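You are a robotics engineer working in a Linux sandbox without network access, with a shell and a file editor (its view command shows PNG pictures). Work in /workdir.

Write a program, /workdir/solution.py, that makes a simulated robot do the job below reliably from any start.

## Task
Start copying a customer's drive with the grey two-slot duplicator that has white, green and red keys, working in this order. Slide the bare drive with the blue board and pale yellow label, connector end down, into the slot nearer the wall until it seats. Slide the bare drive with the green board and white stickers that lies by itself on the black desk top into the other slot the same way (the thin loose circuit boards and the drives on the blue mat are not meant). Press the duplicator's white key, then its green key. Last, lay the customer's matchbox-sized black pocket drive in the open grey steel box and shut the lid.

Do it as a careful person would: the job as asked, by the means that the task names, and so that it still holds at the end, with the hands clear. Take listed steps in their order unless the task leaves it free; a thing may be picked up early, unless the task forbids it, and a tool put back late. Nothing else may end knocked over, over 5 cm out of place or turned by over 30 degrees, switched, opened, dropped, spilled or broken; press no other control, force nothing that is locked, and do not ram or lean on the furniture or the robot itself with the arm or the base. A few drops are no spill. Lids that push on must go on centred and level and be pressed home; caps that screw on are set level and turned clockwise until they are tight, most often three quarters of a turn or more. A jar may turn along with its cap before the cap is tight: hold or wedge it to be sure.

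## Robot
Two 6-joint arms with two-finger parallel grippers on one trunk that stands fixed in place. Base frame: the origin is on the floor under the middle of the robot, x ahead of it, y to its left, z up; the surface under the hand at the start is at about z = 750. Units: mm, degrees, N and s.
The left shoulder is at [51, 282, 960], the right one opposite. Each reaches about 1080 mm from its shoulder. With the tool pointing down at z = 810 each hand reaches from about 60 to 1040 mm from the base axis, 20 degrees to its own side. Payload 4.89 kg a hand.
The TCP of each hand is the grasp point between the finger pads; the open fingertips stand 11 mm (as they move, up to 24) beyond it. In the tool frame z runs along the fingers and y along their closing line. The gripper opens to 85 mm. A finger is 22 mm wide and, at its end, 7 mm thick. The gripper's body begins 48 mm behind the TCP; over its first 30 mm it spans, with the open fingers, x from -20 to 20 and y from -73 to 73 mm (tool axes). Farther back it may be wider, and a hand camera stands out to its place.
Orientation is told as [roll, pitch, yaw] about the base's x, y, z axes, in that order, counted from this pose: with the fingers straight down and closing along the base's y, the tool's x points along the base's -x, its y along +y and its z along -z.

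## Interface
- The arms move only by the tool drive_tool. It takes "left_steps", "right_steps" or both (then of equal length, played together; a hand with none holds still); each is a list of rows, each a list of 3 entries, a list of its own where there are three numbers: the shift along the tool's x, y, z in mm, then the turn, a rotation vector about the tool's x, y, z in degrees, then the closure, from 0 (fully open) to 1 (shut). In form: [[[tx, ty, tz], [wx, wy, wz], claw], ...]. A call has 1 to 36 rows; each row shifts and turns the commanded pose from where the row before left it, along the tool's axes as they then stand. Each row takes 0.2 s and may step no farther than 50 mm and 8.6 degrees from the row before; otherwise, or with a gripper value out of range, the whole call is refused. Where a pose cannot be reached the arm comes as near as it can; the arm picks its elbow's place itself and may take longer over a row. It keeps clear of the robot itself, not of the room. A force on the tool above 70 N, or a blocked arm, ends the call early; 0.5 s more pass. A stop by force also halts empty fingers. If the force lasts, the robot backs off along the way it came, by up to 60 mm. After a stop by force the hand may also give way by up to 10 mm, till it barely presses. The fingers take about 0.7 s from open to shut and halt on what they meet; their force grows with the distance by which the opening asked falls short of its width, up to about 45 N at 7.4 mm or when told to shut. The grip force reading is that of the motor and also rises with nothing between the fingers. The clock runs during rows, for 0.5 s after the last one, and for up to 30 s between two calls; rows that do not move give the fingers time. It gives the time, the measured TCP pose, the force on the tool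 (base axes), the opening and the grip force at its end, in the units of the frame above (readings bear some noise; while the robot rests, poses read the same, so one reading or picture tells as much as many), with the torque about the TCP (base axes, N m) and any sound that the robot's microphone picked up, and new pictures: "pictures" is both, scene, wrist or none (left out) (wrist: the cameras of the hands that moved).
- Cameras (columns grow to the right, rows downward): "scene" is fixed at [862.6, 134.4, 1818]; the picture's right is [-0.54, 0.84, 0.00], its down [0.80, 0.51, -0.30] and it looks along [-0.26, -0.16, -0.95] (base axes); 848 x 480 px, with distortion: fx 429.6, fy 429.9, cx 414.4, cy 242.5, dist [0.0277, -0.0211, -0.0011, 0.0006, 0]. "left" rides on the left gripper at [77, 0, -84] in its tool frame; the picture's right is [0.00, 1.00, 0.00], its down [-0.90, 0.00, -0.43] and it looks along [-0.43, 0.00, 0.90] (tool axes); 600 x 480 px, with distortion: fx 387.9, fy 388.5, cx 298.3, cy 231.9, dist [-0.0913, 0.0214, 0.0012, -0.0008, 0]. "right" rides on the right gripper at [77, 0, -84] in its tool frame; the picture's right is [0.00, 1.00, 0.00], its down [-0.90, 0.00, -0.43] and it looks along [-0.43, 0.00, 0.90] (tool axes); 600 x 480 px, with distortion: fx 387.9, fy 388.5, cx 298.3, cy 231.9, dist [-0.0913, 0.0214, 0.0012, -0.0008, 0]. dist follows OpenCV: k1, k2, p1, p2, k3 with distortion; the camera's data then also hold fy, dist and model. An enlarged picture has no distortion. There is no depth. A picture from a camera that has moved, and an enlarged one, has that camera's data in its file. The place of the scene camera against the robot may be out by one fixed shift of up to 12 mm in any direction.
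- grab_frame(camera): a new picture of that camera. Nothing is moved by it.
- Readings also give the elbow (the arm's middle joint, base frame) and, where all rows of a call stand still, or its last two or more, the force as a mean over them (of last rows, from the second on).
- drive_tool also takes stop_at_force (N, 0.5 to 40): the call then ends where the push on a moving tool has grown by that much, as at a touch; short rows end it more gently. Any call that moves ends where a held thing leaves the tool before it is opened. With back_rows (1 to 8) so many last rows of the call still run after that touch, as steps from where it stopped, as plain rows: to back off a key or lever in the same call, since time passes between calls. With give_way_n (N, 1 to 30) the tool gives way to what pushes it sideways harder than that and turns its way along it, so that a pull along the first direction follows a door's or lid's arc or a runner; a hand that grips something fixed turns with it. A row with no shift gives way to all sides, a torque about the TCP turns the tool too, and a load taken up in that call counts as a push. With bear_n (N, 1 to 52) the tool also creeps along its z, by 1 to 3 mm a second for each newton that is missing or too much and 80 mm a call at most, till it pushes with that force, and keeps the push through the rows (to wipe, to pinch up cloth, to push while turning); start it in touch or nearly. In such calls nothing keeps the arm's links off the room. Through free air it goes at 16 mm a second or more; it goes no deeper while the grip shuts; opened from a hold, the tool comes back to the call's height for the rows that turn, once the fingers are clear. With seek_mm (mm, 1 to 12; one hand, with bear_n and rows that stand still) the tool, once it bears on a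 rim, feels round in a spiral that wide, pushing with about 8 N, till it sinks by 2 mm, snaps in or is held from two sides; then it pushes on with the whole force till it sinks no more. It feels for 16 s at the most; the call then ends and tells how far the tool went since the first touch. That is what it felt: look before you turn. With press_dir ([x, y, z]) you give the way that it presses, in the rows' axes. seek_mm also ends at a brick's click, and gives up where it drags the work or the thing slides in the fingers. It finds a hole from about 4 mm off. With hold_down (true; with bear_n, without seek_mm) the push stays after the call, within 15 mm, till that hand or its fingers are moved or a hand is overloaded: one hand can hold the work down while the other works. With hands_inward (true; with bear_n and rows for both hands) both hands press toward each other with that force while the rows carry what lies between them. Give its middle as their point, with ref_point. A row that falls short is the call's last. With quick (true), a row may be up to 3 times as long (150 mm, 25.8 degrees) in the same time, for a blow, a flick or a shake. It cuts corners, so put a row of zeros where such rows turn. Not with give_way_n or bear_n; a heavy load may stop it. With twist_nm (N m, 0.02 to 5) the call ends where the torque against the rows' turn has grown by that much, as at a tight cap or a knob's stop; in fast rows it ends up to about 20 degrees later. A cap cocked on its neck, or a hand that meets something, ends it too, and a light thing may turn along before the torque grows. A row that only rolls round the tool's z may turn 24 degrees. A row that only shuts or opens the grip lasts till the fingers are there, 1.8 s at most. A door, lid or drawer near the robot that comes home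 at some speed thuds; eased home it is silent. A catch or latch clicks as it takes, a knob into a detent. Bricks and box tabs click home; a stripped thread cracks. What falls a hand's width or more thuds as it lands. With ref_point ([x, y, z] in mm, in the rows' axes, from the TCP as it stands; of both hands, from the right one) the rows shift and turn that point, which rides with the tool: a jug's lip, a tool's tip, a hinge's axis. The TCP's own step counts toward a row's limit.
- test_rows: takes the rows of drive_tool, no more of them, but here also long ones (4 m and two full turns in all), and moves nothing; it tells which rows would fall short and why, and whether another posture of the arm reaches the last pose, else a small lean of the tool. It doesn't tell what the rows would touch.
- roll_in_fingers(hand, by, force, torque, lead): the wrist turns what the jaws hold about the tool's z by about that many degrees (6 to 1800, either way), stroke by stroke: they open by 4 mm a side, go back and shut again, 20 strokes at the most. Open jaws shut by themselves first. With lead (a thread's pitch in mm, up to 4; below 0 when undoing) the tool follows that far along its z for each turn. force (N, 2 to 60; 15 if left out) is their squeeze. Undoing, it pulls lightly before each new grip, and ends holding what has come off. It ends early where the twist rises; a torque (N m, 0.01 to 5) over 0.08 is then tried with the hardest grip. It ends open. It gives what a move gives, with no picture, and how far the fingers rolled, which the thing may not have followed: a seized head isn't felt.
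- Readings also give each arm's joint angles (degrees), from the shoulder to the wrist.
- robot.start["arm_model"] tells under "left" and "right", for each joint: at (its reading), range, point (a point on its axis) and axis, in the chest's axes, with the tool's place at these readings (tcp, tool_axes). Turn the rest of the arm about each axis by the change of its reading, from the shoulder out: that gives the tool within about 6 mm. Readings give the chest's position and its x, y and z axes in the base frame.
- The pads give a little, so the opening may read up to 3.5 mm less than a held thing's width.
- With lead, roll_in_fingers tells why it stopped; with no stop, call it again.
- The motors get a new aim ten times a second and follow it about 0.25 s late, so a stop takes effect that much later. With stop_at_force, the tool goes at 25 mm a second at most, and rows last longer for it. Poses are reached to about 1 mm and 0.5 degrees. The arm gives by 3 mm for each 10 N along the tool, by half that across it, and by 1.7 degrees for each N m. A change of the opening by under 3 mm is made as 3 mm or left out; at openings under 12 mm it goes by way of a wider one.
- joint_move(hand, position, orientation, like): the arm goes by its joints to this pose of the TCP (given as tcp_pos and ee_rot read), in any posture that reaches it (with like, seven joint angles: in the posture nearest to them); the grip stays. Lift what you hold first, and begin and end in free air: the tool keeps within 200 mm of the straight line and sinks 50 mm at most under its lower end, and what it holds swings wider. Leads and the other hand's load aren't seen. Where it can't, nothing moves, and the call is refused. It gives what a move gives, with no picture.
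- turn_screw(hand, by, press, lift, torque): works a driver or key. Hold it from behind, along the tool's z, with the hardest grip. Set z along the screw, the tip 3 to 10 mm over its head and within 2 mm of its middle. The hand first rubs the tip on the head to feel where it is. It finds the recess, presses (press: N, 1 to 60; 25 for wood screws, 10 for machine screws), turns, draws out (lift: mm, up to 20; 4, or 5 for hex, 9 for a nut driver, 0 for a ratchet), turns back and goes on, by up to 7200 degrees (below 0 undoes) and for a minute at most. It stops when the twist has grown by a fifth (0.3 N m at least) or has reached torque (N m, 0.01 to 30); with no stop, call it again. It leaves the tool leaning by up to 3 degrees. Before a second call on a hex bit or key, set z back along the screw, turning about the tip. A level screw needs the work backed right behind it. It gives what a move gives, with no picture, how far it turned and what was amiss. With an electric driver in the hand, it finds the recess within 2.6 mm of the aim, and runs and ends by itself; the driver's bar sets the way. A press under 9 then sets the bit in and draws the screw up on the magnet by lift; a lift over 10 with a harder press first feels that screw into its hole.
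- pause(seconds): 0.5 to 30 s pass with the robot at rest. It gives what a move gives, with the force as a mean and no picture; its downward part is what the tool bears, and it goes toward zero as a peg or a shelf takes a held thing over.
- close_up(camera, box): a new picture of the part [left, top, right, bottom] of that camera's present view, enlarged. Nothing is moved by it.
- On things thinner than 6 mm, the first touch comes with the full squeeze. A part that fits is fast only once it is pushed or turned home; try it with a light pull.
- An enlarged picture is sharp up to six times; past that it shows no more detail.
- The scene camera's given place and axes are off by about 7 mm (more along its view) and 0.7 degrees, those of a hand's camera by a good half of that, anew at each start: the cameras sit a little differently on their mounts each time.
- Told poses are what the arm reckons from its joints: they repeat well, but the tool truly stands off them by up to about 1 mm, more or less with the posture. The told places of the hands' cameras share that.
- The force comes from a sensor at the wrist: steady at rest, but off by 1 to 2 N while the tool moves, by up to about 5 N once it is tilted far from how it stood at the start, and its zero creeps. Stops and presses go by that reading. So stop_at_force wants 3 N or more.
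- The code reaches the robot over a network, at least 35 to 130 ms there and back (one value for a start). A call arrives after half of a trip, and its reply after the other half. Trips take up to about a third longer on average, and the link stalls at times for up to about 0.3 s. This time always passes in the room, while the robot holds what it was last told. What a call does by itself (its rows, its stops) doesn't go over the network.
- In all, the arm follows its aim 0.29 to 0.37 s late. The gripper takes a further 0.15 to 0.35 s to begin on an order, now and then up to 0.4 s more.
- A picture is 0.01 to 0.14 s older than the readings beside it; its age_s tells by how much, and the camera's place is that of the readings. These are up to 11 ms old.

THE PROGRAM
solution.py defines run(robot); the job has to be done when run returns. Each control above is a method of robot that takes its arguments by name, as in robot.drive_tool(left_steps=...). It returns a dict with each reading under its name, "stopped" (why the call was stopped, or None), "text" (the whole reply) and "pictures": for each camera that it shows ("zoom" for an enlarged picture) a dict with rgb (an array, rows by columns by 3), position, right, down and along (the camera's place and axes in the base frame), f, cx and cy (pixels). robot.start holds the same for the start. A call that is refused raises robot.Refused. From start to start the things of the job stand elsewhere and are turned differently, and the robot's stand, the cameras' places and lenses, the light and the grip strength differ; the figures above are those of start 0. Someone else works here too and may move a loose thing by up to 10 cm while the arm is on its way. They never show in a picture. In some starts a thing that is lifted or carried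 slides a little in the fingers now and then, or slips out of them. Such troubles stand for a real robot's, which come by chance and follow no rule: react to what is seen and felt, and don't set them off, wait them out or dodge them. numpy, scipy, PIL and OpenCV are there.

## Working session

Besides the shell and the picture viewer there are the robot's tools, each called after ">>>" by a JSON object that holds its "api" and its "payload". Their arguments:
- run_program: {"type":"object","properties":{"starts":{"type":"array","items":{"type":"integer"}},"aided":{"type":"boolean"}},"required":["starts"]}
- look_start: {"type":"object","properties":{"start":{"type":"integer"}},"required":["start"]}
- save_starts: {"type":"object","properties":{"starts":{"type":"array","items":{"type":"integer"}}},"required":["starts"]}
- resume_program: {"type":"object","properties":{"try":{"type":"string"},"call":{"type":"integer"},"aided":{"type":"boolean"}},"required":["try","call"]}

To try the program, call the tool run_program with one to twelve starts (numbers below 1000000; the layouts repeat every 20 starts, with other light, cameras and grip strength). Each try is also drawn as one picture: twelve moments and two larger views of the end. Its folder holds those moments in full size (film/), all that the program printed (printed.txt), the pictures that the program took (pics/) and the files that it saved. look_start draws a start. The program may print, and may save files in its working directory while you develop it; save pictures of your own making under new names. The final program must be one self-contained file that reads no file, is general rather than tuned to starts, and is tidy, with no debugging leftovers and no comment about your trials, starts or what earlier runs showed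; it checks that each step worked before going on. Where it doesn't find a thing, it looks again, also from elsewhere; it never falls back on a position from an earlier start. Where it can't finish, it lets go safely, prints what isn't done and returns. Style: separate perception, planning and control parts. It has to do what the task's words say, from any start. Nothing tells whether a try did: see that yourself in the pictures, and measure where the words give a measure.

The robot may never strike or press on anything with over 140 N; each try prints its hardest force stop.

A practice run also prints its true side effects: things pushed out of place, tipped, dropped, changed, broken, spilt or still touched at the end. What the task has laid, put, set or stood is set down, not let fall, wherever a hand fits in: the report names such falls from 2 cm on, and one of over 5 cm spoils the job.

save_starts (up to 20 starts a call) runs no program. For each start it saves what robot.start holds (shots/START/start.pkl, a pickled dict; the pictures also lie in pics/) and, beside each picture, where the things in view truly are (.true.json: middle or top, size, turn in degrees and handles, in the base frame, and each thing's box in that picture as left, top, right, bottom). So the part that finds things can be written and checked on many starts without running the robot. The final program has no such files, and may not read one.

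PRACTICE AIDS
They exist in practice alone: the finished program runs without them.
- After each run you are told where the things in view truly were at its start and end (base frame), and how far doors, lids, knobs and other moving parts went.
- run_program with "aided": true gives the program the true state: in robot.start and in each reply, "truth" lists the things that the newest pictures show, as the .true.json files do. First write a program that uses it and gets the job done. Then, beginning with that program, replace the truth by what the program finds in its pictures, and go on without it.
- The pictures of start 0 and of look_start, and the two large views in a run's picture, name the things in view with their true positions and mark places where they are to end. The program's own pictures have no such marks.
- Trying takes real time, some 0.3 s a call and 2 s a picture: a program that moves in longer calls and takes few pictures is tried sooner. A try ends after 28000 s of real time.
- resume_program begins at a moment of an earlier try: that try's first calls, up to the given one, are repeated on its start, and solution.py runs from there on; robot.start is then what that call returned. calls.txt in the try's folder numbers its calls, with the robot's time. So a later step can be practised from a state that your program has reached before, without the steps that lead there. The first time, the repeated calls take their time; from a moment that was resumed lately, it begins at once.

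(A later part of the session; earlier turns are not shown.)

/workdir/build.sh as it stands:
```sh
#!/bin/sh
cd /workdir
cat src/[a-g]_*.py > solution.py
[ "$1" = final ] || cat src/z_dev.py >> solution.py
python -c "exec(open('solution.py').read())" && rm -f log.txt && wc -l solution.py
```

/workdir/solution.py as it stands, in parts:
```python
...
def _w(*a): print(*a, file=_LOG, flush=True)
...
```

>>> {"api": "run_program", "payload": {"starts": [217,303,211], "aided": true}}

```text
start 217: the program ran to its end; ended at 287 s after 145 calls; force stops 0; side effects: none; picture: runs/047_start217/film.png
truly, at the start (base frame, mm): old customer drive middle [850.0, 0.0, 755.0], turned 90.0 degrees; duplicator's source bay top [1034.0, -22.0, 772.0], turned -101.0 degrees; new blank drive middle [690.0, 40.0, 755.0], turned 90.0 degrees; duplicator's target bay top [1000.0, -15.0, 772.0], turned -101.0 degrees; duplicator power key middle [980.0, 34.0, 809.0], slid to -0.0 (shut 0.0, open 2.0); duplicator clone key middle [972.0, -9.0, 809.0], slid to -0.0 (shut 0.0, open 2.0); small pocket drive middle [854.0, -190.0, 755.0], turned -90.0 degrees; steel drive box top [393.0, -34.0, 753.0], turned -132.0 degrees; steel box lid middle [459.0, -93.0, 854.0], turned to 110.0 degrees (shut 0.0, open 110.0); box lock screw middle [465.0, -105.0, 898.0], turned to -0.0 degrees (shut 0.0, open 90.0); free grey cable end middle [677.0, 195.0, 753.0], turned 172.0 degrees; black adapter plug middle [545.0, 194.0, 754.0], turned -160.0 degrees; mouse menu button middle [625.0, 372.0, 787.0], slid to -0.0 (shut 0.0, open 1.0); black rubber bumper middle [620.0, 130.0, 753.0], turned -60.0 degrees; second grey cable end middle [712.0, 195.0, 753.0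], turned -170.0 degrees; black rubber bumper middle [632.0, 108.0, 753.0], turned 10.0 degrees
truly, at the end (base frame, mm): old customer drive middle [1032.0, -22.0, 822.0], turned -101.0 degrees; new blank drive middle [1000.0, -15.0, 822.0], turned -101.0 degrees; duplicator power key middle [980.0, 34.0, 809.0], slid to -0.0 (shut 0.0, open 2.0); duplicator clone key middle [972.0, -9.0, 809.0], slid to -0.0 (shut 0.0, open 2.0); small pocket drive middle [854.0, -190.0, 755.0], turned -90.0 degrees; steel drive box top [393.0, -34.0, 753.0], turned -132.0 degrees; steel box lid middle [459.0, -93.0, 854.0], turned to 110.0 degrees (shut 0.0, open 110.0); duplicator erase key middle [963.0, -53.0, 809.0], slid to -0.0 (shut 0.0, open 2.0); drive duplicator middle [1006.0, -16.0, 779.0], turned -101.0 degrees; stray screw middle [960.0, -105.0, 752.0], turned -15.0 degrees; loose blue drive board middle [935.0, 132.0, 751.0], turned -114.0 degrees; amber tape roll middle [825.0, 140.0, 759.0], turned -90.0 degrees; loose green drive board middle [1025.0, -145.0, 751.0], turned -22.0 degrees; spray bottle trigger middle [1004.0, 214.0, 975.0], turned to -0.0 degrees (shut 0.0, open 20.0); spray bottle middle [1040.0, 208.0, 885.0], turned -10.0 degrees; job card middle [745.0, -100.0, 750.0], turned -6.0 degrees
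truly, parts that move: duplicator power key slides from 0 (shut) to 2 (open) mm: -0 at the start, -0 to -0 on the way, -0 at the end; duplicator clone key slides from 0 (shut) to 2 (open) mm: -0 at the start, -0 to -0 on the way, -0 at the end; steel box lid turns from 0 (shut) to 110 (open) degrees: 110 at the start, 110 to 110 on the way, 110 at the end; box lock screw turns from 0 (shut) to 90 (open) degrees: -0 at the start, -0 to -0 on the way, -0 at the end; mouse menu button slides from 0 (shut) to 1 (open) mm: -0 at the start, -0 to -0 on the way, -0 at the end; mouse wheel turns from 0 (shut) to 360 (open) degrees: 0 at the start, 0 to 0 on the way, 0 at the end; kitchen scale tare button slides from 0 (shut) to 2 (open) mm: -0 at the start, -0 to -0 on the way, -0 at the end; keyboard right arrow key slides from 0 (shut) to 3 (open) mm: -0 at the start, -0 to -0 on the way, -0 at the end
monkey green drive fetch_drive 0.79
Setback while trying to blue: the blue drive is not to be seen where it was
Setback while trying to green: the green drive slipped out of the fingers
left [] STANDBY

start 303: the program ran to its end; ended at 488 s after 318 calls; force stops 0; side effects: none; picture: runs/047_start303/film.png
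truly, at the start (base frame, mm): old customer drive middle [850.0, 50.0, 755.0], turned 90.0 degrees; duplicator's source bay top [1048.0, 50.0, 772.0], turned -90.0 degrees; new blank drive middle [690.0, 90.0, 755.0], turned 90.0 degrees; duplicator's target bay top [1014.0, 50.0, 772.0], turned -90.0 degrees; duplicator power key middle [985.0, 94.0, 809.0], slid to -0.0 (shut 0.0, open 2.0); duplicator clone key middle [985.0, 50.0, 809.0], slid to -0.0 (shut 0.0, open 2.0); small pocket drive middle [854.0, -140.0, 755.0], turned -90.0 degrees; steel drive box top [355.0, -33.0, 753.0], turned -78.0 degrees; steel box lid middle [441.0, -14.0, 854.0], turned to 110.0 degrees (shut 0.0, open 110.0); box lock screw middle [455.0, -16.0, 898.0], turned to -0.0 degrees (shut 0.0, open 90.0); kitchen scale middle [625.0, -355.0, 759.0], turned -97.0 degrees; folded blue wiping cloth middle [590.0, -135.0, 753.0], its own corners [[503.0, -71.0, 751.0], [503.0, -78.0, 753.0], [507.0, -76.0, 754.0], [511.0, -73.0, 756.0]], 27% lying open; kitchen scale tare button middle [533.0, -399.0, 769.0], slid to -0.0 (shut 0.0, open 2.0); white screw pot middle [750.0, -235.0, 770.0], turned -90.0 degrees; black adapter plug middle [545.0, 244.0, 754.0], turned -160.0 degrees; monitor power button middle [807.0, 411.0, 971.0], slid to -0.0 (shut 0.0, open 1.0)
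truly, at the end (base frame, mm): old customer drive middle [1047.0, 49.0, 822.0], turned -90.0 degrees; new blank drive middle [1014.0, 51.0, 822.0], turned -90.0 degrees; duplicator's target bay top [1015.0, 50.0, 772.0], turned -90.0 degrees; duplicator power key middle [986.0, 94.0, 809.0], slid to -0.0 (shut 0.0, open 2.0); duplicator clone key middle [986.0, 50.0, 809.0], slid to -0.0 (shut 0.0, open 2.0); small pocket drive middle [854.0, -140.0, 755.0], turned -90.0 degrees; steel drive box top [355.0, -33.0, 753.0], turned -78.0 degrees; steel box lid middle [441.0, -14.0, 854.0], turned to 110.0 degrees (shut 0.0, open 110.0); duplicator erase key middle [986.0, 6.0, 809.0], slid to -0.0 (shut 0.0, open 2.0); drive duplicator middle [1021.0, 50.0, 779.0], turned -90.0 degrees; stray screw middle [960.0, -55.0, 752.0], turned -15.0 degrees; loose blue drive board middle [935.0, 182.0, 751.0], turned -114.0 degrees; loose green drive board middle [1025.0, -95.0, 751.0], turned -22.0 degrees; amber tape roll middle [825.0, 190.0, 759.0], turned -90.0 degrees; spray bottle middle [1040.0, 258.0, 885.0], turned -10.0 degrees; far silver cable end middle [951.0, 266.0, 754.0], turned 178.0 degrees
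truly, parts that move: duplicator power key slides from 0 (shut) to 2 (open) mm: -0 at the start, -0 to -0 on the way, -0 at the end; duplicator clone key slides from 0 (shut) to 2 (open) mm: -0 at the start, -0 to -0 on the way, -0 at the end; steel box lid turns from 0 (shut) to 110 (open) degrees: 110 at the start, 110 to 110 on the way, 110 at the end; box lock screw turns from 0 (shut) to 90 (open) degrees: -0 at the start, -0 to -0 on the way, -0 at the end; kitchen scale tare button slides from 0 (shut) to 2 (open) mm: -0 at the start, -0 to -0 on the way, -0 at the end; monitor power button slides from 0 (shut) to 1 (open) mm: -0 at the start, -0 to -0 on the way, -0 at the end; mouse menu button slides from 0 (shut) to 1 (open) mm: -0 at the start, -0 to -0 on the way, -0 at the end; mouse main button slides from 0 (shut) to 1 (open) mm: -0 at the start, -0 to -0 on the way, -0 at the end
monkey green drive enter_slot 0.5
Setback while trying to blue: the blue drive slipped out of the fingers
Setback while trying to blue: the blue drive slipped out of the fingers
Setback while trying to blue: the blue drive slipped out of the fingers
Setback while trying to green: the green drive slipped out of the fingers
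left [] STANDBY

start 211: the program ran to its end; ended at 220 s after 118 calls; force stops 0; side effects: none; picture: runs/047_start211/film.png
truly, at the start (base frame, mm): old customer drive middle [850.0, 0.0, 755.0], turned 90.0 degrees; duplicator's source bay top [1029.0, -13.0, 772.0], turned -95.0 degrees; new blank drive middle [690.0, 40.0, 755.0], turned 90.0 degrees; duplicator's target bay top [995.0, -10.0, 772.0], turned -95.0 degrees; duplicator power key middle [970.0, 37.0, 809.0], slid to -0.0 (shut 0.0, open 2.0); duplicator clone key middle [966.0, -7.0, 809.0], slid to -0.0 (shut 0.0, open 2.0); small pocket drive middle [854.0, -190.0, 755.0], turned -90.0 degrees; steel drive box top [336.0, -131.0, 753.0], turned -122.0 degrees; steel box lid middle [411.0, -177.0, 854.0], turned to 110.0 degrees (shut 0.0, open 110.0); box lock screw middle [420.0, -188.0, 898.0], turned to -0.0 degrees (shut 0.0, open 90.0); monitor power button middle [807.0, 361.0, 971.0], slid to -0.0 (shut 0.0, open 1.0); free grey cable end middle [677.0, 195.0, 753.0], turned 172.0 degrees; black adapter plug middle [545.0, 194.0, 754.0], turned -160.0 degrees; mouse menu button middle [625.0, 372.0, 787.0], slid to -0.0 (shut 0.0, open 1.0); black rubber bumper middle [620.0, 130.0, 753.0], turned -60.0 degrees; second grey cable end middle [712.0, 195.0, 753.0], turned -170.0 degrees
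truly, at the end (base frame, mm): old customer drive middle [1029.0, -11.0, 822.0], turned -95.0 degrees; new blank drive middle [995.0, -10.0, 822.0], turned -95.0 degrees; duplicator power key middle [970.0, 37.0, 809.0], slid to -0.0 (shut 0.0, open 2.0); duplicator clone key middle [966.0, -7.0, 809.0], slid to -0.0 (shut 0.0, open 2.0); small pocket drive middle [854.0, -190.0, 755.0], turned -90.0 degrees; steel drive box top [336.0, -131.0, 753.0], turned -122.0 degrees; steel box lid middle [411.0, -177.0, 854.0], turned to 110.0 degrees (shut 0.0, open 110.0); duplicator erase key middle [962.0, -51.0, 809.0], slid to -0.0 (shut 0.0, open 2.0); drive duplicator middle [1001.0, -10.0, 779.0], turned -95.0 degrees; stray screw middle [960.0, -105.0, 752.0], turned -15.0 degrees; loose blue drive board middle [935.0, 132.0, 751.0], turned -114.0 degrees; amber tape roll middle [825.0, 140.0, 759.0], turned -90.0 degrees; loose green drive board middle [1025.0, -145.0, 751.0], turned -22.0 degrees; spray bottle trigger middle [1004.0, 214.0, 975.0], turned to -0.0 degrees (shut 0.0, open 20.0); spray bottle middle [1040.0, 208.0, 885.0], turned -10.0 degrees; job card middle [745.0, -100.0, 750.0], turned -6.0 degrees
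truly, parts that move: duplicator power key slides from 0 (shut) to 2 (open) mm: -0 at the start, -0 to -0 on the way, -0 at the end; duplicator clone key slides from 0 (shut) to 2 (open) mm: -0 at the start, -0 to -0 on the way, -0 at the end; steel box lid turns from 0 (shut) to 110 (open) degrees: 110 at the start, 110 to 110 on the way, 110 at the end; box lock screw turns from 0 (shut) to 90 (open) degrees: -0 at the start, -0 to -0 on the way, -0 at the end; monitor power button slides from 0 (shut) to 1 (open) mm: -0 at the start, -0 to -0 on the way, -0 at the end; mouse menu button slides from 0 (shut) to 1 (open) mm: -0 at the start, -0 to -0 on the way, -0 at the end; kitchen scale tare button slides from 0 (shut) to 2 (open) mm: -0 at the start, -0 to -0 on the way, -0 at the end; keyboard right arrow key slides from 0 (shut) to 3 (open) mm: -0 at the start, -0 to -0 on the way, -0 at the end
monkey green drive enter_slot 0.4
Setback while trying to green: the green drive is not to be seen where it was
Setback while trying to green: the green drive slipped out of the fingers
left [] STANDBY
```

```bash
cd /workdir; ./build.sh final; cp solution.py dev/final_v8.py; awk 'length>120' solution.py; grep -c "truth\|_w(\|pickle" solution.py; diff dev/final_v7.py solution.py | grep -c '^[<>]'
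```

```text
1740 solution.py
0
60
```

>>> {"api": "run_program", "payload": {"starts": [707,709,711,717,706,702,714,719,713,700,705,718], "aided": false}}

```text
start 707: the program ran to its end; ended at 381 s after 215 calls; force stops 0; side effects: none; picture: runs/048_start707/film.png
truly, at the start (base frame, mm): old customer drive middle [850.0, 50.0, 755.0], turned 90.0 degrees; duplicator's source bay top [1009.0, 50.0, 772.0], turned -93.0 degrees; new blank drive middle [690.0, 90.0, 755.0], turned 90.0 degrees; duplicator's target bay top [975.0, 52.0, 772.0], turned -93.0 degrees; duplicator power key middle [948.0, 98.0, 809.0], slid to -0.0 (shut 0.0, open 2.0); duplicator clone key middle [946.0, 54.0, 809.0], slid to -0.0 (shut 0.0, open 2.0); small pocket drive middle [854.0, -140.0, 755.0], turned -90.0 degrees; steel drive box top [356.0, -58.0, 753.0], turned -155.0 degrees; steel box lid middle [394.0, -138.0, 854.0], turned to 110.0 degrees (shut 0.0, open 110.0); monitor power button middle [807.0, 411.0, 971.0], slid to -0.0 (shut 0.0, open 1.0); mouse menu button middle [625.0, 422.0, 787.0], slid to -0.0 (shut 0.0, open 1.0); mouse wheel middle [627.0, 434.0, 783.0], turned to 0.0 degrees (shut 0.0, open 360.0); mouse main button middle [624.0, 446.0, 787.0], slid to -0.0 (shut 0.0, open 1.0); free grey cable end middle [677.0, 245.0, 753.0], turned 172.0 degrees; black wireless mouse middle [599.0, 432.0, 772.0], turned -86.0 degrees; second grey cable end middle [712.0, 245.0, 753.0], turned -170.0 degrees
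truly, at the end (base frame, mm): old customer drive middle [1008.0, 51.0, 822.0], turned -93.0 degrees; new blank drive middle [975.0, 52.0, 822.0], turned -92.0 degrees; duplicator's target bay top [975.0, 52.0, 772.0], turned -93.0 degrees; duplicator power key middle [948.0, 98.0, 809.0], slid to -0.0 (shut 0.0, open 2.0); duplicator clone key middle [946.0, 54.0, 809.0], slid to -0.0 (shut 0.0, open 2.0); steel drive box top [356.0, -58.0, 753.0], turned -155.0 degrees; steel box lid middle [352.0, -49.0, 786.0], turned to -0.0 degrees (shut 0.0, open 110.0); kitchen scale tare button middle [533.0, -399.0, 769.0], slid to -0.0 (shut 0.0, open 2.0); mouse main button middle [624.0, 446.0, 787.0], slid to -0.0 (shut 0.0, open 1.0); mouse menu button middle [625.0, 422.0, 787.0], slid to -0.0 (shut 0.0, open 1.0); keyboard right arrow key middle [564.0, 528.0, 771.0], slid to -0.0 (shut 0.0, open 3.0); black wireless mouse middle [599.0, 432.0, 772.0], turned -86.0 degrees; keyboard down arrow key middle [564.0, 547.0, 771.0], slid to -0.0 (shut 0.0, open 3.0); keyboard page down key middle [583.0, 528.0, 772.0], slid to -0.0 (shut 0.0, open 3.0); keyboard up arrow key middle [583.0, 547.0, 772.0], slid to -0.0 (shut 0.0, open 3.0); keyboard left arrow key middle [564.0, 567.0, 771.0], slid to -0.0 (shut 0.0, open 3.0)
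truly, parts that move: duplicator power key slides from 0 (shut) to 2 (open) mm: -0 at the start, -0 to 1.8 on the way, -0 at the end; duplicator clone key slides from 0 (shut) to 2 (open) mm: -0 at the start, -0 to 1.8 on the way, -0 at the end; steel box lid turns from 0 (shut) to 110 (open) degrees: 110 at the start, -0 to 110 on the way, -0 at the end; monitor power button slides from 0 (shut) to 1 (open) mm: -0 at the start, -0 to -0 on the way, -0 at the end; mouse menu button slides from 0 (shut) to 1 (open) mm: -0 at the start, -0 to -0 on the way, -0 at the end; mouse wheel turns from 0 (shut) to 360 (open) degrees: 0 at the start, 0 to 0 on the way, 0 at the end; mouse main button slides from 0 (shut) to 1 (open) mm: -0 at the start, -0 to -0 on the way, -0 at the end; box lock screw turns from 0 (shut) to 90 (open) degrees: -0 at the start, -0 to -0 on the way, 0 at the end
All steps are done.

start 709: the program ran to its end; ended at 384 s after 223 calls; force stops 0; side effects: none; picture: runs/048_start709/film.png
truly, at the start (base frame, mm): old customer drive middle [850.0, 50.0, 755.0], turned 90.0 degrees; duplicator's source bay top [1041.0, 50.0, 772.0], turned -84.0 degrees; new blank drive middle [690.0, 90.0, 755.0], turned 90.0 degrees; duplicator's target bay top [1007.0, 46.0, 772.0], turned -84.0 degrees; duplicator power key middle [974.0, 87.0, 809.0], slid to -0.0 (shut 0.0, open 2.0); duplicator clone key middle [978.0, 43.0, 809.0], slid to -0.0 (shut 0.0, open 2.0); small pocket drive middle [854.0, -140.0, 755.0], turned -90.0 degrees; steel drive box top [388.0, 9.0, 753.0], turned -138.0 degrees; steel box lid middle [447.0, -57.0, 854.0], turned to 110.0 degrees (shut 0.0, open 110.0); box lock screw middle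 [452.0, -69.0, 898.0], turned to -0.0 degrees (shut 0.0, open 90.0); folded blue wiping cloth middle [590.0, -135.0, 753.0], its own corners [[503.0, -71.0, 751.0], [503.0, -78.0, 753.0], [507.0, -76.0, 754.0], [511.0, -73.0, 756.0]], 27% lying open; white screw pot middle [750.0, -235.0, 770.0], turned -90.0 degrees; kitchen scale middle [625.0, -355.0, 759.0], turned -97.0 degrees; kitchen scale tare button middle [533.0, -399.0, 769.0], slid to -0.0 (shut 0.0, open 2.0); black adapter plug middle [545.0, 244.0, 754.0], turned -160.0 degrees; marker pen middle [525.0, 90.0, 759.0], turned -84.0 degrees
truly, at the end (base frame, mm): old customer drive middle [1041.0, 50.0, 822.0], turned -84.0 degrees; duplicator's source bay top [1041.0, 50.0, 772.0], turned -84.0 degrees; new blank drive middle [1007.0, 46.0, 822.0], turned -84.0 degrees; duplicator's target bay top [1007.0, 46.0, 772.0], turned -84.0 degrees; duplicator power key middle [974.0, 87.0, 809.0], slid to -0.0 (shut 0.0, open 2.0); duplicator clone key middle [978.0, 43.0, 809.0], slid to -0.0 (shut 0.0, open 2.0); steel drive box top [388.0, 9.0, 753.0], turned -138.0 degrees; steel box lid middle [381.0, 16.0, 786.0], turned to -0.0 degrees (shut 0.0, open 110.0); kitchen scale tare button middle [533.0, -399.0, 769.0], slid to -0.0 (shut 0.0, open 2.0); mouse main button middle [624.0, 446.0, 787.0], slid to -0.0 (shut 0.0, open 1.0); mouse menu button middle [625.0, 422.0, 787.0], slid to -0.0 (shut 0.0, open 1.0); keyboard right arrow key middle [564.0, 528.0, 771.0], slid to -0.0 (shut 0.0, open 3.0); black wireless mouse middle [599.0, 432.0, 772.0], turned -86.0 degrees; keyboard down arrow key middle [564.0, 547.0, 771.0], slid to -0.0 (shut 0.0, open 3.0); keyboard page down key middle [583.0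, 528.0, 772.0], slid to -0.0 (shut 0.0, open 3.0); keyboard up arrow key middle [583.0, 547.0, 772.0], slid to -0.0 (shut 0.0, open 3.0)
truly, parts that move: duplicator power key slides from 0 (shut) to 2 (open) mm: -0 at the start, -0 to 2 on the way, -0 at the end; duplicator clone key slides from 0 (shut) to 2 (open) mm: -0 at the start, -0 to 1.8 on the way, -0 at the end; steel box lid turns from 0 (shut) to 110 (open) degrees: 110 at the start, -0 to 110 on the way, -0 at the end; box lock screw turns from 0 (shut) to 90 (open) degrees: -0 at the start, -0 to -0 on the way, 0 at the end; kitchen scale tare button slides from 0 (shut) to 2 (open) mm: -0 at the start, -0 to -0 on the way, -0 at the end; mouse main button slides from 0 (shut) to 1 (open) mm: -0 at the start, -0 to -0 on the way, -0 at the end; mouse menu button slides from 0 (shut) to 1 (open) mm: -0 at the start, -0 to -0 on the way, -0 at the end; keyboard right arrow key slides from 0 (shut) to 3 (open) mm: -0 at the start, -0 to -0 on the way, -0 at the end
All steps are done.

start 711: the program ran to its end; ended at 376 s after 209 calls; force stops 0; side effects: none; picture: runs/048_start711/film.png
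truly, at the start (base frame, mm): old customer drive middle [850.0, 0.0, 755.0], turned 90.0 degrees; duplicator's source bay top [1029.0, -13.0, 772.0], turned -95.0 degrees; new blank drive middle [690.0, 40.0, 755.0], turned 90.0 degrees; duplicator's target bay top [995.0, -10.0, 772.0], turned -95.0 degrees; duplicator power key middle [970.0, 37.0, 809.0], slid to -0.0 (shut 0.0, open 2.0); duplicator clone key middle [966.0, -7.0, 809.0], slid to -0.0 (shut 0.0, open 2.0); small pocket drive middle [854.0, -190.0, 755.0], turned -90.0 degrees; steel drive box top [336.0, -131.0, 753.0], turned -122.0 degrees; steel box lid middle [411.0, -177.0, 854.0], turned to 110.0 degrees (shut 0.0, open 110.0); box lock screw middle [420.0, -188.0, 898.0], turned to -0.0 degrees (shut 0.0, open 90.0); monitor power button middle [807.0, 361.0, 971.0], slid to -0.0 (shut 0.0, open 1.0); folded blue wiping cloth middle [590.0, -185.0, 753.0], its own corners [[503.0, -121.0, 751.0], [503.0, -128.0, 753.0], [507.0, -126.0, 754.0], [511.0, -123.0, 756.0]], 27% lying open; mouse menu button middle [625.0, 372.0, 787.0], slid to -0.0 (shut 0.0, open 1.0); kitchen scale tare button middle [533.0, -449.0, 769.0], slid to -0.0 (shut 0.0, open 2.0); mouse wheel middle [627.0, 384.0, 783.0], turned to 0.0 degrees (shut 0.0, open 360.0); mouse main button middle [624.0, 396.0, 787.0], slid to -0.0 (shut 0.0, open 1.0)
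truly, at the end (base frame, mm): old customer drive middle [1029.0, -11.0, 822.0], turned -95.0 degrees; duplicator's source bay top [1029.0, -13.0, 772.0], turned -95.0 degrees; new blank drive middle [995.0, -9.0, 822.0], turned -94.0 degrees; duplicator's target bay top [995.0, -10.0, 772.0], turned -95.0 degrees; duplicator power key middle [970.0, 37.0, 809.0], slid to -0.0 (shut 0.0, open 2.0); duplicator clone key middle [966.0, -7.0, 809.0], slid to -0.0 (shut 0.0, open 2.0); steel drive box top [336.0, -131.0, 753.0], turned -122.0 degrees; steel box lid middle [328.0, -126.0, 786.0], turned to -0.0 degrees (shut 0.0, open 110.0); kitchen scale tare button middle [533.0, -449.0, 769.0], slid to -0.0 (shut 0.0, open 2.0); keyboard right arrow key middle [564.0, 478.0, 771.0], slid to -0.0 (shut 0.0, open 3.0); keyboard down arrow key middle [564.0, 497.0, 771.0], slid to -0.0 (shut 0.0, open 3.0); keyboard page down key middle [583.0, 478.0, 772.0], slid to -0.0 (shut 0.0, open 3.0); keyboard left arrow key middle [564.0, 517.0, 771.0], slid to -0.0 (shut 0.0, open 3.0); mouse main button middle [624.0, 396.0, 787.0], slid to -0.0 (shut 0.0, open 1.0); keyboard up arrow key middle [583.0, 497.0, 772.0], slid to -0.0 (shut 0.0, open 3.0); mouse menu button middle [625.0, 372.0, 787.0], slid to -0.0 (shut 0.0, open 1.0)
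truly, parts that move: duplicator power key slides from 0 (shut) to 2 (open) mm: -0 at the start, -0 to 1.7 on the way, -0 at the end; duplicator clone key slides from 0 (shut) to 2 (open) mm: -0 at the start, -0 to 1.8 on the way, -0 at the end; steel box lid turns from 0 (shut) to 110 (open) degrees: 110 at the start, -0 to 110 on the way, -0 at the end; box lock screw turns from 0 (shut) to 90 (open) degrees: -0 at the start, -0 to -0 on the way, 0 at the end; monitor power button slides from 0 (shut) to 1 (open) mm: -0 at the start, -0 to -0 on the way, -0 at the end; mouse menu button slides from 0 (shut) to 1 (open) mm: -0 at the start, -0 to -0 on the way, -0 at the end; kitchen scale tare button slides from 0 (shut) to 2 (open) mm: -0 at the start, -0 to -0 on the way, -0 at the end; mouse wheel turns from 0 (shut) to 360 (open) degrees: 0 at the start, 0 to 0 on the way, 0 at the end
All steps are done.

start 717: the program ran to its end; ended at 382 s after 209 calls; force stops 0; side effects: none; picture: runs/048_start717/film.png
truly, at the start (base frame, mm): old customer drive middle [850.0, 0.0, 755.0], turned 90.0 degrees; duplicator's source bay top [1034.0, -22.0, 772.0], turned -101.0 degrees; new blank drive middle [690.0, 40.0, 755.0], turned 90.0 degrees; duplicator's target bay top [1000.0, -15.0, 772.0], turned -101.0 degrees; duplicator power key middle [980.0, 34.0, 809.0], slid to -0.0 (shut 0.0, open 2.0); duplicator clone key middle [972.0, -9.0, 809.0], slid to -0.0 (shut 0.0, open 2.0); small pocket drive middle [854.0, -190.0, 755.0], turned -90.0 degrees; steel drive box top [393.0, -34.0, 753.0], turned -132.0 degrees; steel box lid middle [459.0, -93.0, 854.0], turned to 110.0 degrees (shut 0.0, open 110.0); box lock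 screw middle [465.0, -105.0, 898.0], turned to -0.0 degrees (shut 0.0, open 90.0); black adapter plug middle [545.0, 194.0, 754.0], turned -160.0 degrees; folded blue wiping cloth middle [590.0, -185.0, 753.0], its own corners [[503.0, -121.0, 751.0], [503.0, -128.0, 753.0], [507.0, -126.0, 754.0], [511.0, -123.0, 756.0]], 27% lying open; black rubber bumper middle [620.0, 130.0, 753.0], turned -60.0 degrees; black rubber bumper middle [632.0, 108.0, 753.0], turned 10.0 degrees; marker pen middle [525.0, 40.0, 759.0], turned -84.0 degrees; free grey cable end middle [677.0, 195.0, 753.0], turned 172.0 degrees
truly, at the end (base frame, mm): old customer drive middle [1033.0, -23.0, 822.0], turned -102.0 degrees; new blank drive middle [999.0, -15.0, 822.0], turned -101.0 degrees; duplicator power key middle [980.0, 34.0, 809.0], slid to -0.0 (shut 0.0, open 2.0); duplicator clone key middle [972.0, -9.0, 809.0], slid to -0.0 (shut 0.0, open 2.0); steel drive box top [393.0, -34.0, 753.0], turned -132.0 degrees; steel box lid middle [385.0, -27.0, 786.0], turned to -0.0 degrees (shut 0.0, open 110.0); kitchen scale tare button middle [533.0, -449.0, 769.0], slid to -0.0 (shut 0.0, open 2.0); keyboard right arrow key middle [564.0, 478.0, 771.0], slid to -0.0 (shut 0.0, open 3.0); keyboard down arrow key middle [564.0, 497.0, 771.0], slid to -0.0 (shut 0.0, open 3.0); keyboard page down key middle [583.0, 478.0, 772.0], slid to -0.0 (shut 0.0, open 3.0); keyboard left arrow key middle [564.0, 517.0, 771.0], slid to -0.0 (shut 0.0, open 3.0); mouse main button middle [624.0, 396.0, 787.0], slid to -0.0 (shut 0.0, open 1.0); keyboard up arrow key middle [583.0, 497.0, 772.0], slid to -0.0 (shut 0.0, open 3.0); mouse menu button middle [625.0, 372.0, 787.0], slid to -0.0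 (shut 0.0, open 1.0); keyboard second control key middle [564.0, 536.0, 771.0], slid to -0.0 (shut 0.0, open 3.0); keyboard page up key middle [602.0, 478.0, 774.0], slid to -0.0 (shut 0.0, open 3.0)
truly, parts that move: duplicator power key slides from 0 (shut) to 2 (open) mm: -0 at the start, -0 to 1.9 on the way, -0 at the end; duplicator clone key slides from 0 (shut) to 2 (open) mm: -0 at the start, -0 to 1.9 on the way, -0 at the end; steel box lid turns from 0 (shut) to 110 (open) degrees: 110 at the start, -0 to 110 on the way, -0 at the end; box lock screw turns from 0 (shut) to 90 (open) degrees: -0 at the start, -0 to -0 on the way, 0 at the end; kitchen scale tare button slides from 0 (shut) to 2 (open) mm: -0 at the start, -0 to -0 on the way, -0 at the end; keyboard right arrow key slides from 0 (shut) to 3 (open) mm: -0 at the start, -0 to -0 on the way, -0 at the end; keyboard down arrow key slides from 0 (shut) to 3 (open) mm: -0 at the start, -0 to -0 on the way, -0 at the end; keyboard page down key slides from 0 (shut) to 3 (open) mm: -0 at the start, -0 to -0 on the way, -0 at the end
All steps are done.

start 706: the program ran to its end; ended at 482 s after 331 calls; force stops 0; side effects: none; picture: runs/048_start706/film.png
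truly, at the start (base frame, mm): old customer drive middle [850.0, 50.0, 755.0], turned 90.0 degrees; duplicator's source bay top [1048.0, 50.0, 772.0], turned -90.0 degrees; new blank drive middle [690.0, 90.0, 755.0], turned 90.0 degrees; duplicator's target bay top [1014.0, 50.0, 772.0], turned -90.0 degrees; duplicator power key middle [985.0, 94.0, 809.0], slid to -0.0 (shut 0.0, open 2.0); duplicator clone key middle [985.0, 50.0, 809.0], slid to -0.0 (shut 0.0, open 2.0); small pocket drive middle [854.0, -140.0, 755.0], turned -90.0 degrees; steel drive box top [396.0, -124.0, 753.0], turned -36.0 degrees; steel box lid middle [449.0, -53.0, 854.0], turned to 110.0 degrees (shut 0.0, open 110.0); kitchen scale tare button middle [533.0, -399.0, 769.0], slid to -0.0 (shut 0.0, open 2.0); kitchen scale middle [625.0, -355.0, 759.0], turned -97.0 degrees; monitor power button middle [807.0, 411.0, 971.0], slid to -0.0 (shut 0.0, open 1.0); folded blue wiping cloth middle [590.0, -135.0, 753.0], its own corners [[503.0, -71.0, 751.0], [503.0, -78.0, 753.0], [507.0, -76.0, 754.0], [511.0, -73.0, 756.0]], 27% lying open; white screw pot middle [750.0, -235.0, 770.0], turned -90.0 degrees; steel drive box middle [392.0, -130.0, 767.0], turned -36.0 degrees; black adapter plug middle [545.0, 244.0, 754.0], turned -160.0 degrees
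truly, at the end (base frame, mm): old customer drive middle [1050.0, 50.0, 822.0], turned -90.0 degrees; duplicator's source bay top [1048.0, 50.0, 772.0], turned -90.0 degrees; new blank drive middle [1013.0, 51.0, 822.0], turned -90.0 degrees; duplicator's target bay top [1014.0, 50.0, 772.0], turned -90.0 degrees; duplicator power key middle [985.0, 94.0, 809.0], slid to -0.0 (shut 0.0, open 2.0); duplicator clone key middle [985.0, 50.0, 809.0], slid to -0.0 (shut 0.0, open 2.0); steel drive box top [396.0, -124.0, 753.0], turned -36.0 degrees; steel box lid middle [390.0, -133.0, 786.0], turned to -0.0 degrees (shut 0.0, open 110.0); kitchen scale tare button middle [533.0, -399.0, 769.0], slid to -0.0 (shut 0.0, open 2.0); mouse main button middle [624.0, 446.0, 787.0], slid to -0.0 (shut 0.0, open 1.0); mouse menu button middle [625.0, 422.0, 787.0], slid to -0.0 (shut 0.0, open 1.0); keyboard right arrow key middle [564.0, 528.0, 771.0], slid to -0.0 (shut 0.0, open 3.0); black wireless mouse middle [599.0, 432.0, 772.0], turned -86.0 degrees; keyboard down arrow key middle [564.0, 547.0, 771.0], slid to -0.0 (shut 0.0, open 3.0); keyboard page down key middle [583.0, 528.0, 772.0], slid to -0.0 (shut 0.0, open 3.0); keyboard up arrow key middle [583.0, 547.0, 772.0], slid to -0.0 (shut 0.0, open 3.0)
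truly, parts that move: duplicator power key slides from 0 (shut) to 2 (open) mm: -0 at the start, -0 to 2 on the way, -0 at the end; duplicator clone key slides from 0 (shut) to 2 (open) mm: -0 at the start, -0 to 1.9 on the way, -0 at the end; steel box lid turns from 0 (shut) to 110 (open) degrees: 110 at the start, -0 to 110 on the way, -0 at the end; kitchen scale tare button slides from 0 (shut) to 2 (open) mm: -0 at the start, -0 to -0 on the way, -0 at the end; monitor power button slides from 0 (shut) to 1 (open) mm: -0 at the start, -0 to -0 on the way, -0 at the end; mouse menu button slides from 0 (shut) to 1 (open) mm: -0 at the start, -0 to -0 on the way, -0 at the end; mouse wheel turns from 0 (shut) to 360 (open) degrees: 0 at the start, 0 to 0 on the way, 0 at the end; mouse main button slides from 0 (shut) to 1 (open) mm: -0 at the start, -0 to -0 on the way, -0 at the end
Setback while trying to seat the green drive in the near slot: the green drive is not to be seen where it was
Setback while trying to seat the green drive in the near slot: the green drive slipped out of the fingers
All steps are done.

start 702: the program ran to its end; ended at 426 s after 245 calls; force stops 0; side effects: none; picture: runs/048_start702/film.png
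truly, at the start (base frame, mm): old customer drive middle [850.0, 50.0, 755.0], turned 90.0 degrees; duplicator's source bay top [1048.0, 50.0, 772.0], turned -90.0 degrees; new blank drive middle [690.0, 90.0, 755.0], turned 90.0 degrees; duplicator's target bay top [1014.0, 50.0, 772.0], turned -90.0 degrees; duplicator power key middle [985.0, 94.0, 809.0], slid to -0.0 (shut 0.0, open 2.0); duplicator clone key middle [985.0, 50.0, 809.0], slid to -0.0 (shut 0.0, open 2.0); small pocket drive middle [854.0, -140.0, 755.0], turned -90.0 degrees; steel drive box top [387.0, -123.0, 753.0], turned -19.0 degrees; steel box lid middle [416.0, -40.0, 854.0], turned to 110.0 degrees (shut 0.0, open 110.0); box lock screw middle [425.0, -29.0, 898.0], turned to -0.0 degrees (shut 0.0, open 90.0); kitchen scale tare button middle [533.0, -399.0, 769.0], slid to -0.0 (shut 0.0, open 2.0); black rubber bumper middle [620.0, 180.0, 753.0], turned -60.0 degrees; black rubber bumper middle [632.0, 158.0, 753.0], turned 10.0 degrees; kitchen scale middle [625.0, -355.0, 759.0], turned -97.0 degrees; black adapter plug middle [545.0, 244.0, 754.0], turned -160.0 degrees; marker pen middle [525.0, 90.0, 759.0], turned -84.0 degrees
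truly, at the end (base frame, mm): old customer drive middle [1047.0, 49.0, 822.0], turned -90.0 degrees; duplicator's source bay top [1048.0, 50.0, 772.0], turned -90.0 degrees; new blank drive middle [1014.0, 50.0, 822.0], turned -90.0 degrees; duplicator's target bay top [1014.0, 50.0, 772.0], turned -90.0 degrees; duplicator power key middle [985.0, 94.0, 809.0], slid to -0.0 (shut 0.0, open 2.0); duplicator clone key middle [985.0, 50.0, 809.0], slid to -0.0 (shut 0.0, open 2.0); small pocket drive middle [389.0, -129.0, 757.0], turned -90.0 degrees; steel drive box top [387.0, -123.0, 753.0], turned -19.0 degrees; steel box lid middle [384.0, -133.0, 786.0], turned to -0.0 degrees (shut 0.0, open 110.0); kitchen scale tare button middle [533.0, -399.0, 769.0], slid to -0.0 (shut 0.0, open 2.0); mouse main button middle [624.0, 446.0, 787.0], slid to -0.0 (shut 0.0, open 1.0); mouse menu button middle [625.0, 422.0, 787.0], slid to -0.0 (shut 0.0, open 1.0); black wireless mouse middle [599.0, 432.0, 772.0], turned -86.0 degrees; kitchen scale middle [625.0, -355.0, 759.0], turned -97.0 degrees; box lock screw middle [373.0, -177.0, 783.0], turned to 0.0 degrees (shut 0.0, open 90.0); black adapter plug middle [545.0, 244.0, 754.0], turned -160.0 degrees
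truly, parts that move: duplicator power key slides from 0 (shut) to 2 (open) mm: -0 at the start, -0 to 1.9 on the way, -0 at the end; duplicator clone key slides from 0 (shut) to 2 (open) mm: -0 at the start, -0 to 1.8 on the way, -0 at the end; steel box lid turns from 0 (shut) to 110 (open) degrees: 110 at the start, -0 to 110 on the way, -0 at the end; box lock screw turns from 0 (shut) to 90 (open) degrees: -0 at the start, -0 to -0 on the way, 0 at the end; kitchen scale tare button slides from 0 (shut) to 2 (open) mm: -0 at the start, -0 to -0 on the way, -0 at the end; mouse main button slides from 0 (shut) to 1 (open) mm: -0 at the start, -0 to -0 on the way, -0 at the end; mouse menu button slides from 0 (shut) to 1 (open) mm: -0 at the start, -0 to -0 on the way, -0 at the end; mouse wheel turns from 0 (shut) to 360 (open) degrees: 0 at the start, 0 to 0 on the way, 0 at the end
Setback while trying to seat the blue drive in the far slot: the blue drive is not to be seen where it was
All steps are done.

start 714: the program ran to its end; ended at 438 s after 249 calls; force stops 0; side effects: none; picture: runs/048_start714/film.png
truly, at the start (base frame, mm): old customer drive middle [850.0, 50.0, 755.0], turned 90.0 degrees; duplicator's source bay top [1048.0, 50.0, 772.0], turned -90.0 degrees; new blank drive middle [690.0, 90.0, 755.0], turned 90.0 degrees; duplicator's target bay top [1014.0, 50.0, 772.0], turned -90.0 degrees; duplicator power key middle [985.0, 94.0, 809.0], slid to -0.0 (shut 0.0, open 2.0); duplicator clone key middle [985.0, 50.0, 809.0], slid to -0.0 (shut 0.0, open 2.0); small pocket drive middle [854.0, -140.0, 755.0], turned -90.0 degrees; steel drive box top [397.0, -207.0, 753.0], turned -19.0 degrees;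 steel box lid middle [426.0, -124.0, 854.0], turned to 110.0 degrees (shut 0.0, open 110.0); kitchen scale middle [625.0, -355.0, 759.0], turned -97.0 degrees; rubber stamp middle [810.0, -415.0, 788.0], turned -85.0 degrees; monitor power button middle [807.0, 411.0, 971.0], slid to -0.0 (shut 0.0, open 1.0); kitchen scale tare button middle [533.0, -399.0, 769.0], slid to -0.0 (shut 0.0, open 2.0); white screw pot middle [750.0, -235.0, 770.0], turned -90.0 degrees; black rubber bumper middle [620.0, 180.0, 753.0], turned -60.0 degrees; black rubber bumper middle [632.0, 158.0, 753.0], turned 10.0 degrees
truly, at the end (base frame, mm): old customer drive middle [1049.0, 50.0, 822.0], turned -89.0 degrees; duplicator's source bay top [1048.0, 50.0, 772.0], turned -90.0 degrees; new blank drive middle [1012.0, 50.0, 822.0], turned -90.0 degrees; duplicator's target bay top [1014.0, 50.0, 772.0], turned -90.0 degrees; duplicator power key middle [985.0, 94.0, 809.0], slid to -0.0 (shut 0.0, open 2.0); duplicator clone key middle [985.0, 50.0, 809.0], slid to -0.0 (shut 0.0, open 2.0); small pocket drive middle [399.0, -216.0, 757.0], turned -90.0 degrees; steel drive box top [398.0, -207.0, 753.0], turned -19.0 degrees; steel box lid middle [394.0, -217.0, 786.0], turned to -0.0 degrees (shut 0.0, open 110.0); kitchen scale tare button middle [533.0, -399.0, 769.0], slid to -0.0 (shut 0.0, open 2.0); box lock screw middle [383.0, -261.0, 783.0], turned to 0.0 degrees (shut 0.0, open 90.0); mouse main button middle [624.0, 446.0, 787.0], slid to -0.0 (shut 0.0, open 1.0); mouse menu button middle [625.0, 422.0, 787.0], slid to -0.0 (shut 0.0, open 1.0); keyboard right arrow key middle [564.0, 528.0, 771.0], slid to -0.0 (shut 0.0, open 3.0); black wireless mouse middle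 [599.0, 432.0, 772.0], turned -86.0 degrees; keyboard page down key middle [583.0, 528.0, 772.0], slid to -0.0 (shut 0.0, open 3.0)
truly, parts that move: duplicator power key slides from 0 (shut) to 2 (open) mm: -0 at the start, -0 to 1.9 on the way, -0 at the end; duplicator clone key slides from 0 (shut) to 2 (open) mm: -0 at the start, -0 to 1.8 on the way, -0 at the end; steel box lid turns from 0 (shut) to 110 (open) degrees: 110 at the start, -0 to 110 on the way, -0 at the end; monitor power button slides from 0 (shut) to 1 (open) mm: -0 at the start, -0 to -0 on the way, -0 at the end; kitchen scale tare button slides from 0 (shut) to 2 (open) mm: -0 at the start, -0 to -0 on the way, -0 at the end; box lock screw turns from 0 (shut) to 90 (open) degrees: -0 at the start, -0 to -0 on the way, 0 at the end; mouse main button slides from 0 (shut) to 1 (open) mm: -0 at the start, -0 to -0 on the way, -0 at the end; mouse menu button slides from 0 (shut) to 1 (open) mm: -0 at the start, -0 to -0 on the way, -0 at the end
Setback while trying to seat the green drive in the near slot: the green drive slipped out of the fingers
All steps are done.

start 719: the program ran to its end; ended at 417 s after 232 calls; force stops 0; side effects: none; picture: runs/048_start719/film.png
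truly, at the start (base frame, mm): old customer drive middle [850.0, 150.0, 755.0], turned 90.0 degrees; duplicator's source bay top [1048.0, 150.0, 772.0], turned -90.0 degrees; new blank drive middle [690.0, 190.0, 755.0], turned 90.0 degrees; duplicator's target bay top [1014.0, 150.0, 772.0], turned -90.0 degrees; duplicator power key middle [985.0, 194.0, 809.0], slid to -0.0 (shut 0.0, open 2.0); duplicator clone key middle [985.0, 150.0, 809.0], slid to -0.0 (shut 0.0, open 2.0); small pocket drive middle [854.0, -40.0, 755.0], turned -90.0 degrees; steel drive box top [381.0, -156.0, 753.0], turned -64.0 degrees; steel box lid middle [460.0, -117.0, 854.0], turned to 110.0 degrees (shut 0.0, open 110.0); box lock screw middle [474.0, -115.0, 898.0], turned to -0.0 degrees (shut 0.0, open 90.0); marker pen middle [525.0, 190.0, 759.0], turned -84.0 degrees; black rubber bumper middle [620.0, 280.0, 753.0], turned -60.0 degrees; black rubber bumper middle [632.0, 258.0, 753.0], turned 10.0 degrees; black adapter plug middle [545.0, 344.0, 754.0], turned -160.0 degrees; free grey cable end middle [677.0, 345.0, 753.0], turned 172.0 degrees; kitchen scale tare button middle [533.0, -299.0, 769.0], slid to -0.0 (shut 0.0, open 2.0)
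truly, at the end (base frame, mm): old customer drive middle [1047.0, 150.0, 822.0], turned -90.0 degrees; new blank drive middle [1014.0, 151.0, 822.0], turned -90.0 degrees; duplicator's target bay top [1014.0, 150.0, 772.0], turned -90.0 degrees; duplicator power key middle [985.0, 194.0, 809.0], slid to -0.0 (shut 0.0, open 2.0); duplicator clone key middle [985.0, 150.0, 809.0], slid to -0.0 (shut 0.0, open 2.0); small pocket drive middle [379.0, -159.0, 757.0], turned -91.0 degrees; steel drive box top [382.0, -155.0, 753.0], turned -64.0 degrees; steel box lid middle [373.0, -160.0, 786.0], turned to -0.0 degrees (shut 0.0, open 110.0); kitchen scale tare button middle [533.0, -299.0, 769.0], slid to -0.0 (shut 0.0, open 2.0); black adapter plug middle [545.0, 344.0, 754.0], turned -160.0 degrees; mouse menu button middle [625.0, 522.0, 787.0], slid to -0.0 (shut 0.0, open 1.0); black wireless mouse middle [599.0, 532.0, 772.0], turned -86.0 degrees; box lock screw middle [334.0, -184.0, 783.0], turned to 0.0 degrees (shut 0.0, open 90.0); marker pen middle [525.0, 190.0, 759.0], turned -84.0 degrees; kitchen scale middle [625.0, -255.0, 759.0], turned -97.0 degrees; steel drive box middle [376.0, -158.0, 767.0], turned -64.0 degrees
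truly, parts that move: duplicator power key slides from 0 (shut) to 2 (open) mm: -0 at the start, -0 to 1.7 on the way, -0 at the end; duplicator clone key slides from 0 (shut) to 2 (open) mm: -0 at the start, -0 to 1.9 on the way, -0 at the end; steel box lid turns from 0 (shut) to 110 (open) degrees: 110 at the start, -0 to 110 on the way, -0 at the end; box lock screw turns from 0 (shut) to 90 (open) degrees: -0 at the start, -0 to -0 on the way, 0 at the end; kitchen scale tare button slides from 0 (shut) to 2 (open) mm: -0 at the start, -0 to -0 on the way, -0 at the end; mouse menu button slides from 0 (shut) to 1 (open) mm: -0 at the start, -0 to -0 on the way, -0 at the end; mouse main button slides from 0 (shut) to 1 (open) mm: -0 at the start, -0 to -0 on the way, -0 at the end; mouse wheel turns from 0 (shut) to 360 (open) degrees: 0 at the start, 0 to 0 on the way, 0 at the end
All steps are done.

start 713: the program ran to its end; ended at 384 s after 221 calls; force stops 0; side effects: none; picture: runs/048_start713/film.png
truly, at the start (base frame, mm): old customer drive middle [850.0, 100.0, 755.0], turned 90.0 degrees; duplicator's source bay top [1048.0, 100.0, 772.0], turned -90.0 degrees; new blank drive middle [690.0, 140.0, 755.0], turned 90.0 degrees; duplicator's target bay top [1014.0, 100.0, 772.0], turned -90.0 degrees; duplicator power key middle [985.0, 144.0, 809.0], slid to -0.0 (shut 0.0, open 2.0); duplicator clone key middle [985.0, 100.0, 809.0], slid to -0.0 (shut 0.0, open 2.0); small pocket drive middle [854.0, -90.0, 755.0], turned -90.0 degrees; steel drive box top [414.0, 21.0, 753.0], turned -101.0 degrees; steel box lid middle [501.0, 4.0, 854.0], turned to 110.0 degrees (shut 0.0, open 110.0); black adapter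 plug middle [545.0, 294.0, 754.0], turned -160.0 degrees; black rubber bumper middle [620.0, 230.0, 753.0], turned -60.0 degrees; black rubber bumper middle [632.0, 208.0, 753.0], turned 10.0 degrees; free grey cable end middle [677.0, 295.0, 753.0], turned 172.0 degrees; kitchen scale middle [625.0, -305.0, 759.0], turned -97.0 degrees; kitchen scale tare button middle [533.0, -349.0, 769.0], slid to -0.0 (shut 0.0, open 2.0); marker pen middle [525.0, 140.0, 759.0], turned -84.0 degrees
truly, at the end (base frame, mm): old customer drive middle [1048.0, 100.0, 822.0], turned -89.0 degrees; new blank drive middle [1012.0, 99.0, 822.0], turned -90.0 degrees; duplicator's target bay top [1014.0, 100.0, 772.0], turned -90.0 degrees; duplicator power key middle [985.0, 144.0, 809.0], slid to -0.0 (shut 0.0, open 2.0); duplicator clone key middle [985.0, 100.0, 809.0], slid to -0.0 (shut 0.0, open 2.0); small pocket drive middle [412.0, 23.0, 757.0], turned -91.0 degrees; steel drive box top [414.0, 21.0, 753.0], turned -101.0 degrees; steel box lid middle [404.0, 23.0, 786.0], turned to -0.0 degrees (shut 0.0, open 110.0); kitchen scale tare button middle [533.0, -349.0, 769.0], slid to -0.0 (shut 0.0, open 2.0); mouse menu button middle [625.0, 472.0, 787.0], slid to -0.0 (shut 0.0, open 1.0); mouse main button middle [624.0, 496.0, 787.0], slid to -0.0 (shut 0.0, open 1.0); black wireless mouse middle [599.0, 482.0, 772.0], turned -86.0 degrees; black adapter plug middle [545.0, 294.0, 754.0], turned -160.0 degrees; keyboard right arrow key middle [564.0, 578.0, 771.0], slid to -0.0 (shut 0.0, open 3.0); keyboard page down key middle [583.0, 578.0, 772.0], slid to -0.0 (shut 0.0, open 3.0); keyboard down arrow key middle [564.0, 597.0, 771.0], slid to -0.0 (shut 0.0,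 open 3.0)
truly, parts that move: duplicator power key slides from 0 (shut) to 2 (open) mm: -0 at the start, -0 to 1.9 on the way, -0 at the end; duplicator clone key slides from 0 (shut) to 2 (open) mm: -0 at the start, -0 to 1.9 on the way, -0 at the end; steel box lid turns from 0 (shut) to 110 (open) degrees: 110 at the start, -0 to 110 on the way, -0 at the end; kitchen scale tare button slides from 0 (shut) to 2 (open) mm: -0 at the start, -0 to -0 on the way, -0 at the end; mouse menu button slides from 0 (shut) to 1 (open) mm: -0 at the start, -0 to -0 on the way, -0 at the end; mouse main button slides from 0 (shut) to 1 (open) mm: -0 at the start, -0 to -0 on the way, -0 at the end; mouse wheel turns from 0 (shut) to 360 (open) degrees: 0 at the start, 0 to 0 on the way, 0 at the end; keyboard right arrow key slides from 0 (shut) to 3 (open) mm: -0 at the start, -0 to -0 on the way, -0 at the end
All steps are done.

start 700: the program ran to its end; ended at 671 s after 605 calls; force stops 0; side effects: none; picture: runs/048_start700/film.png
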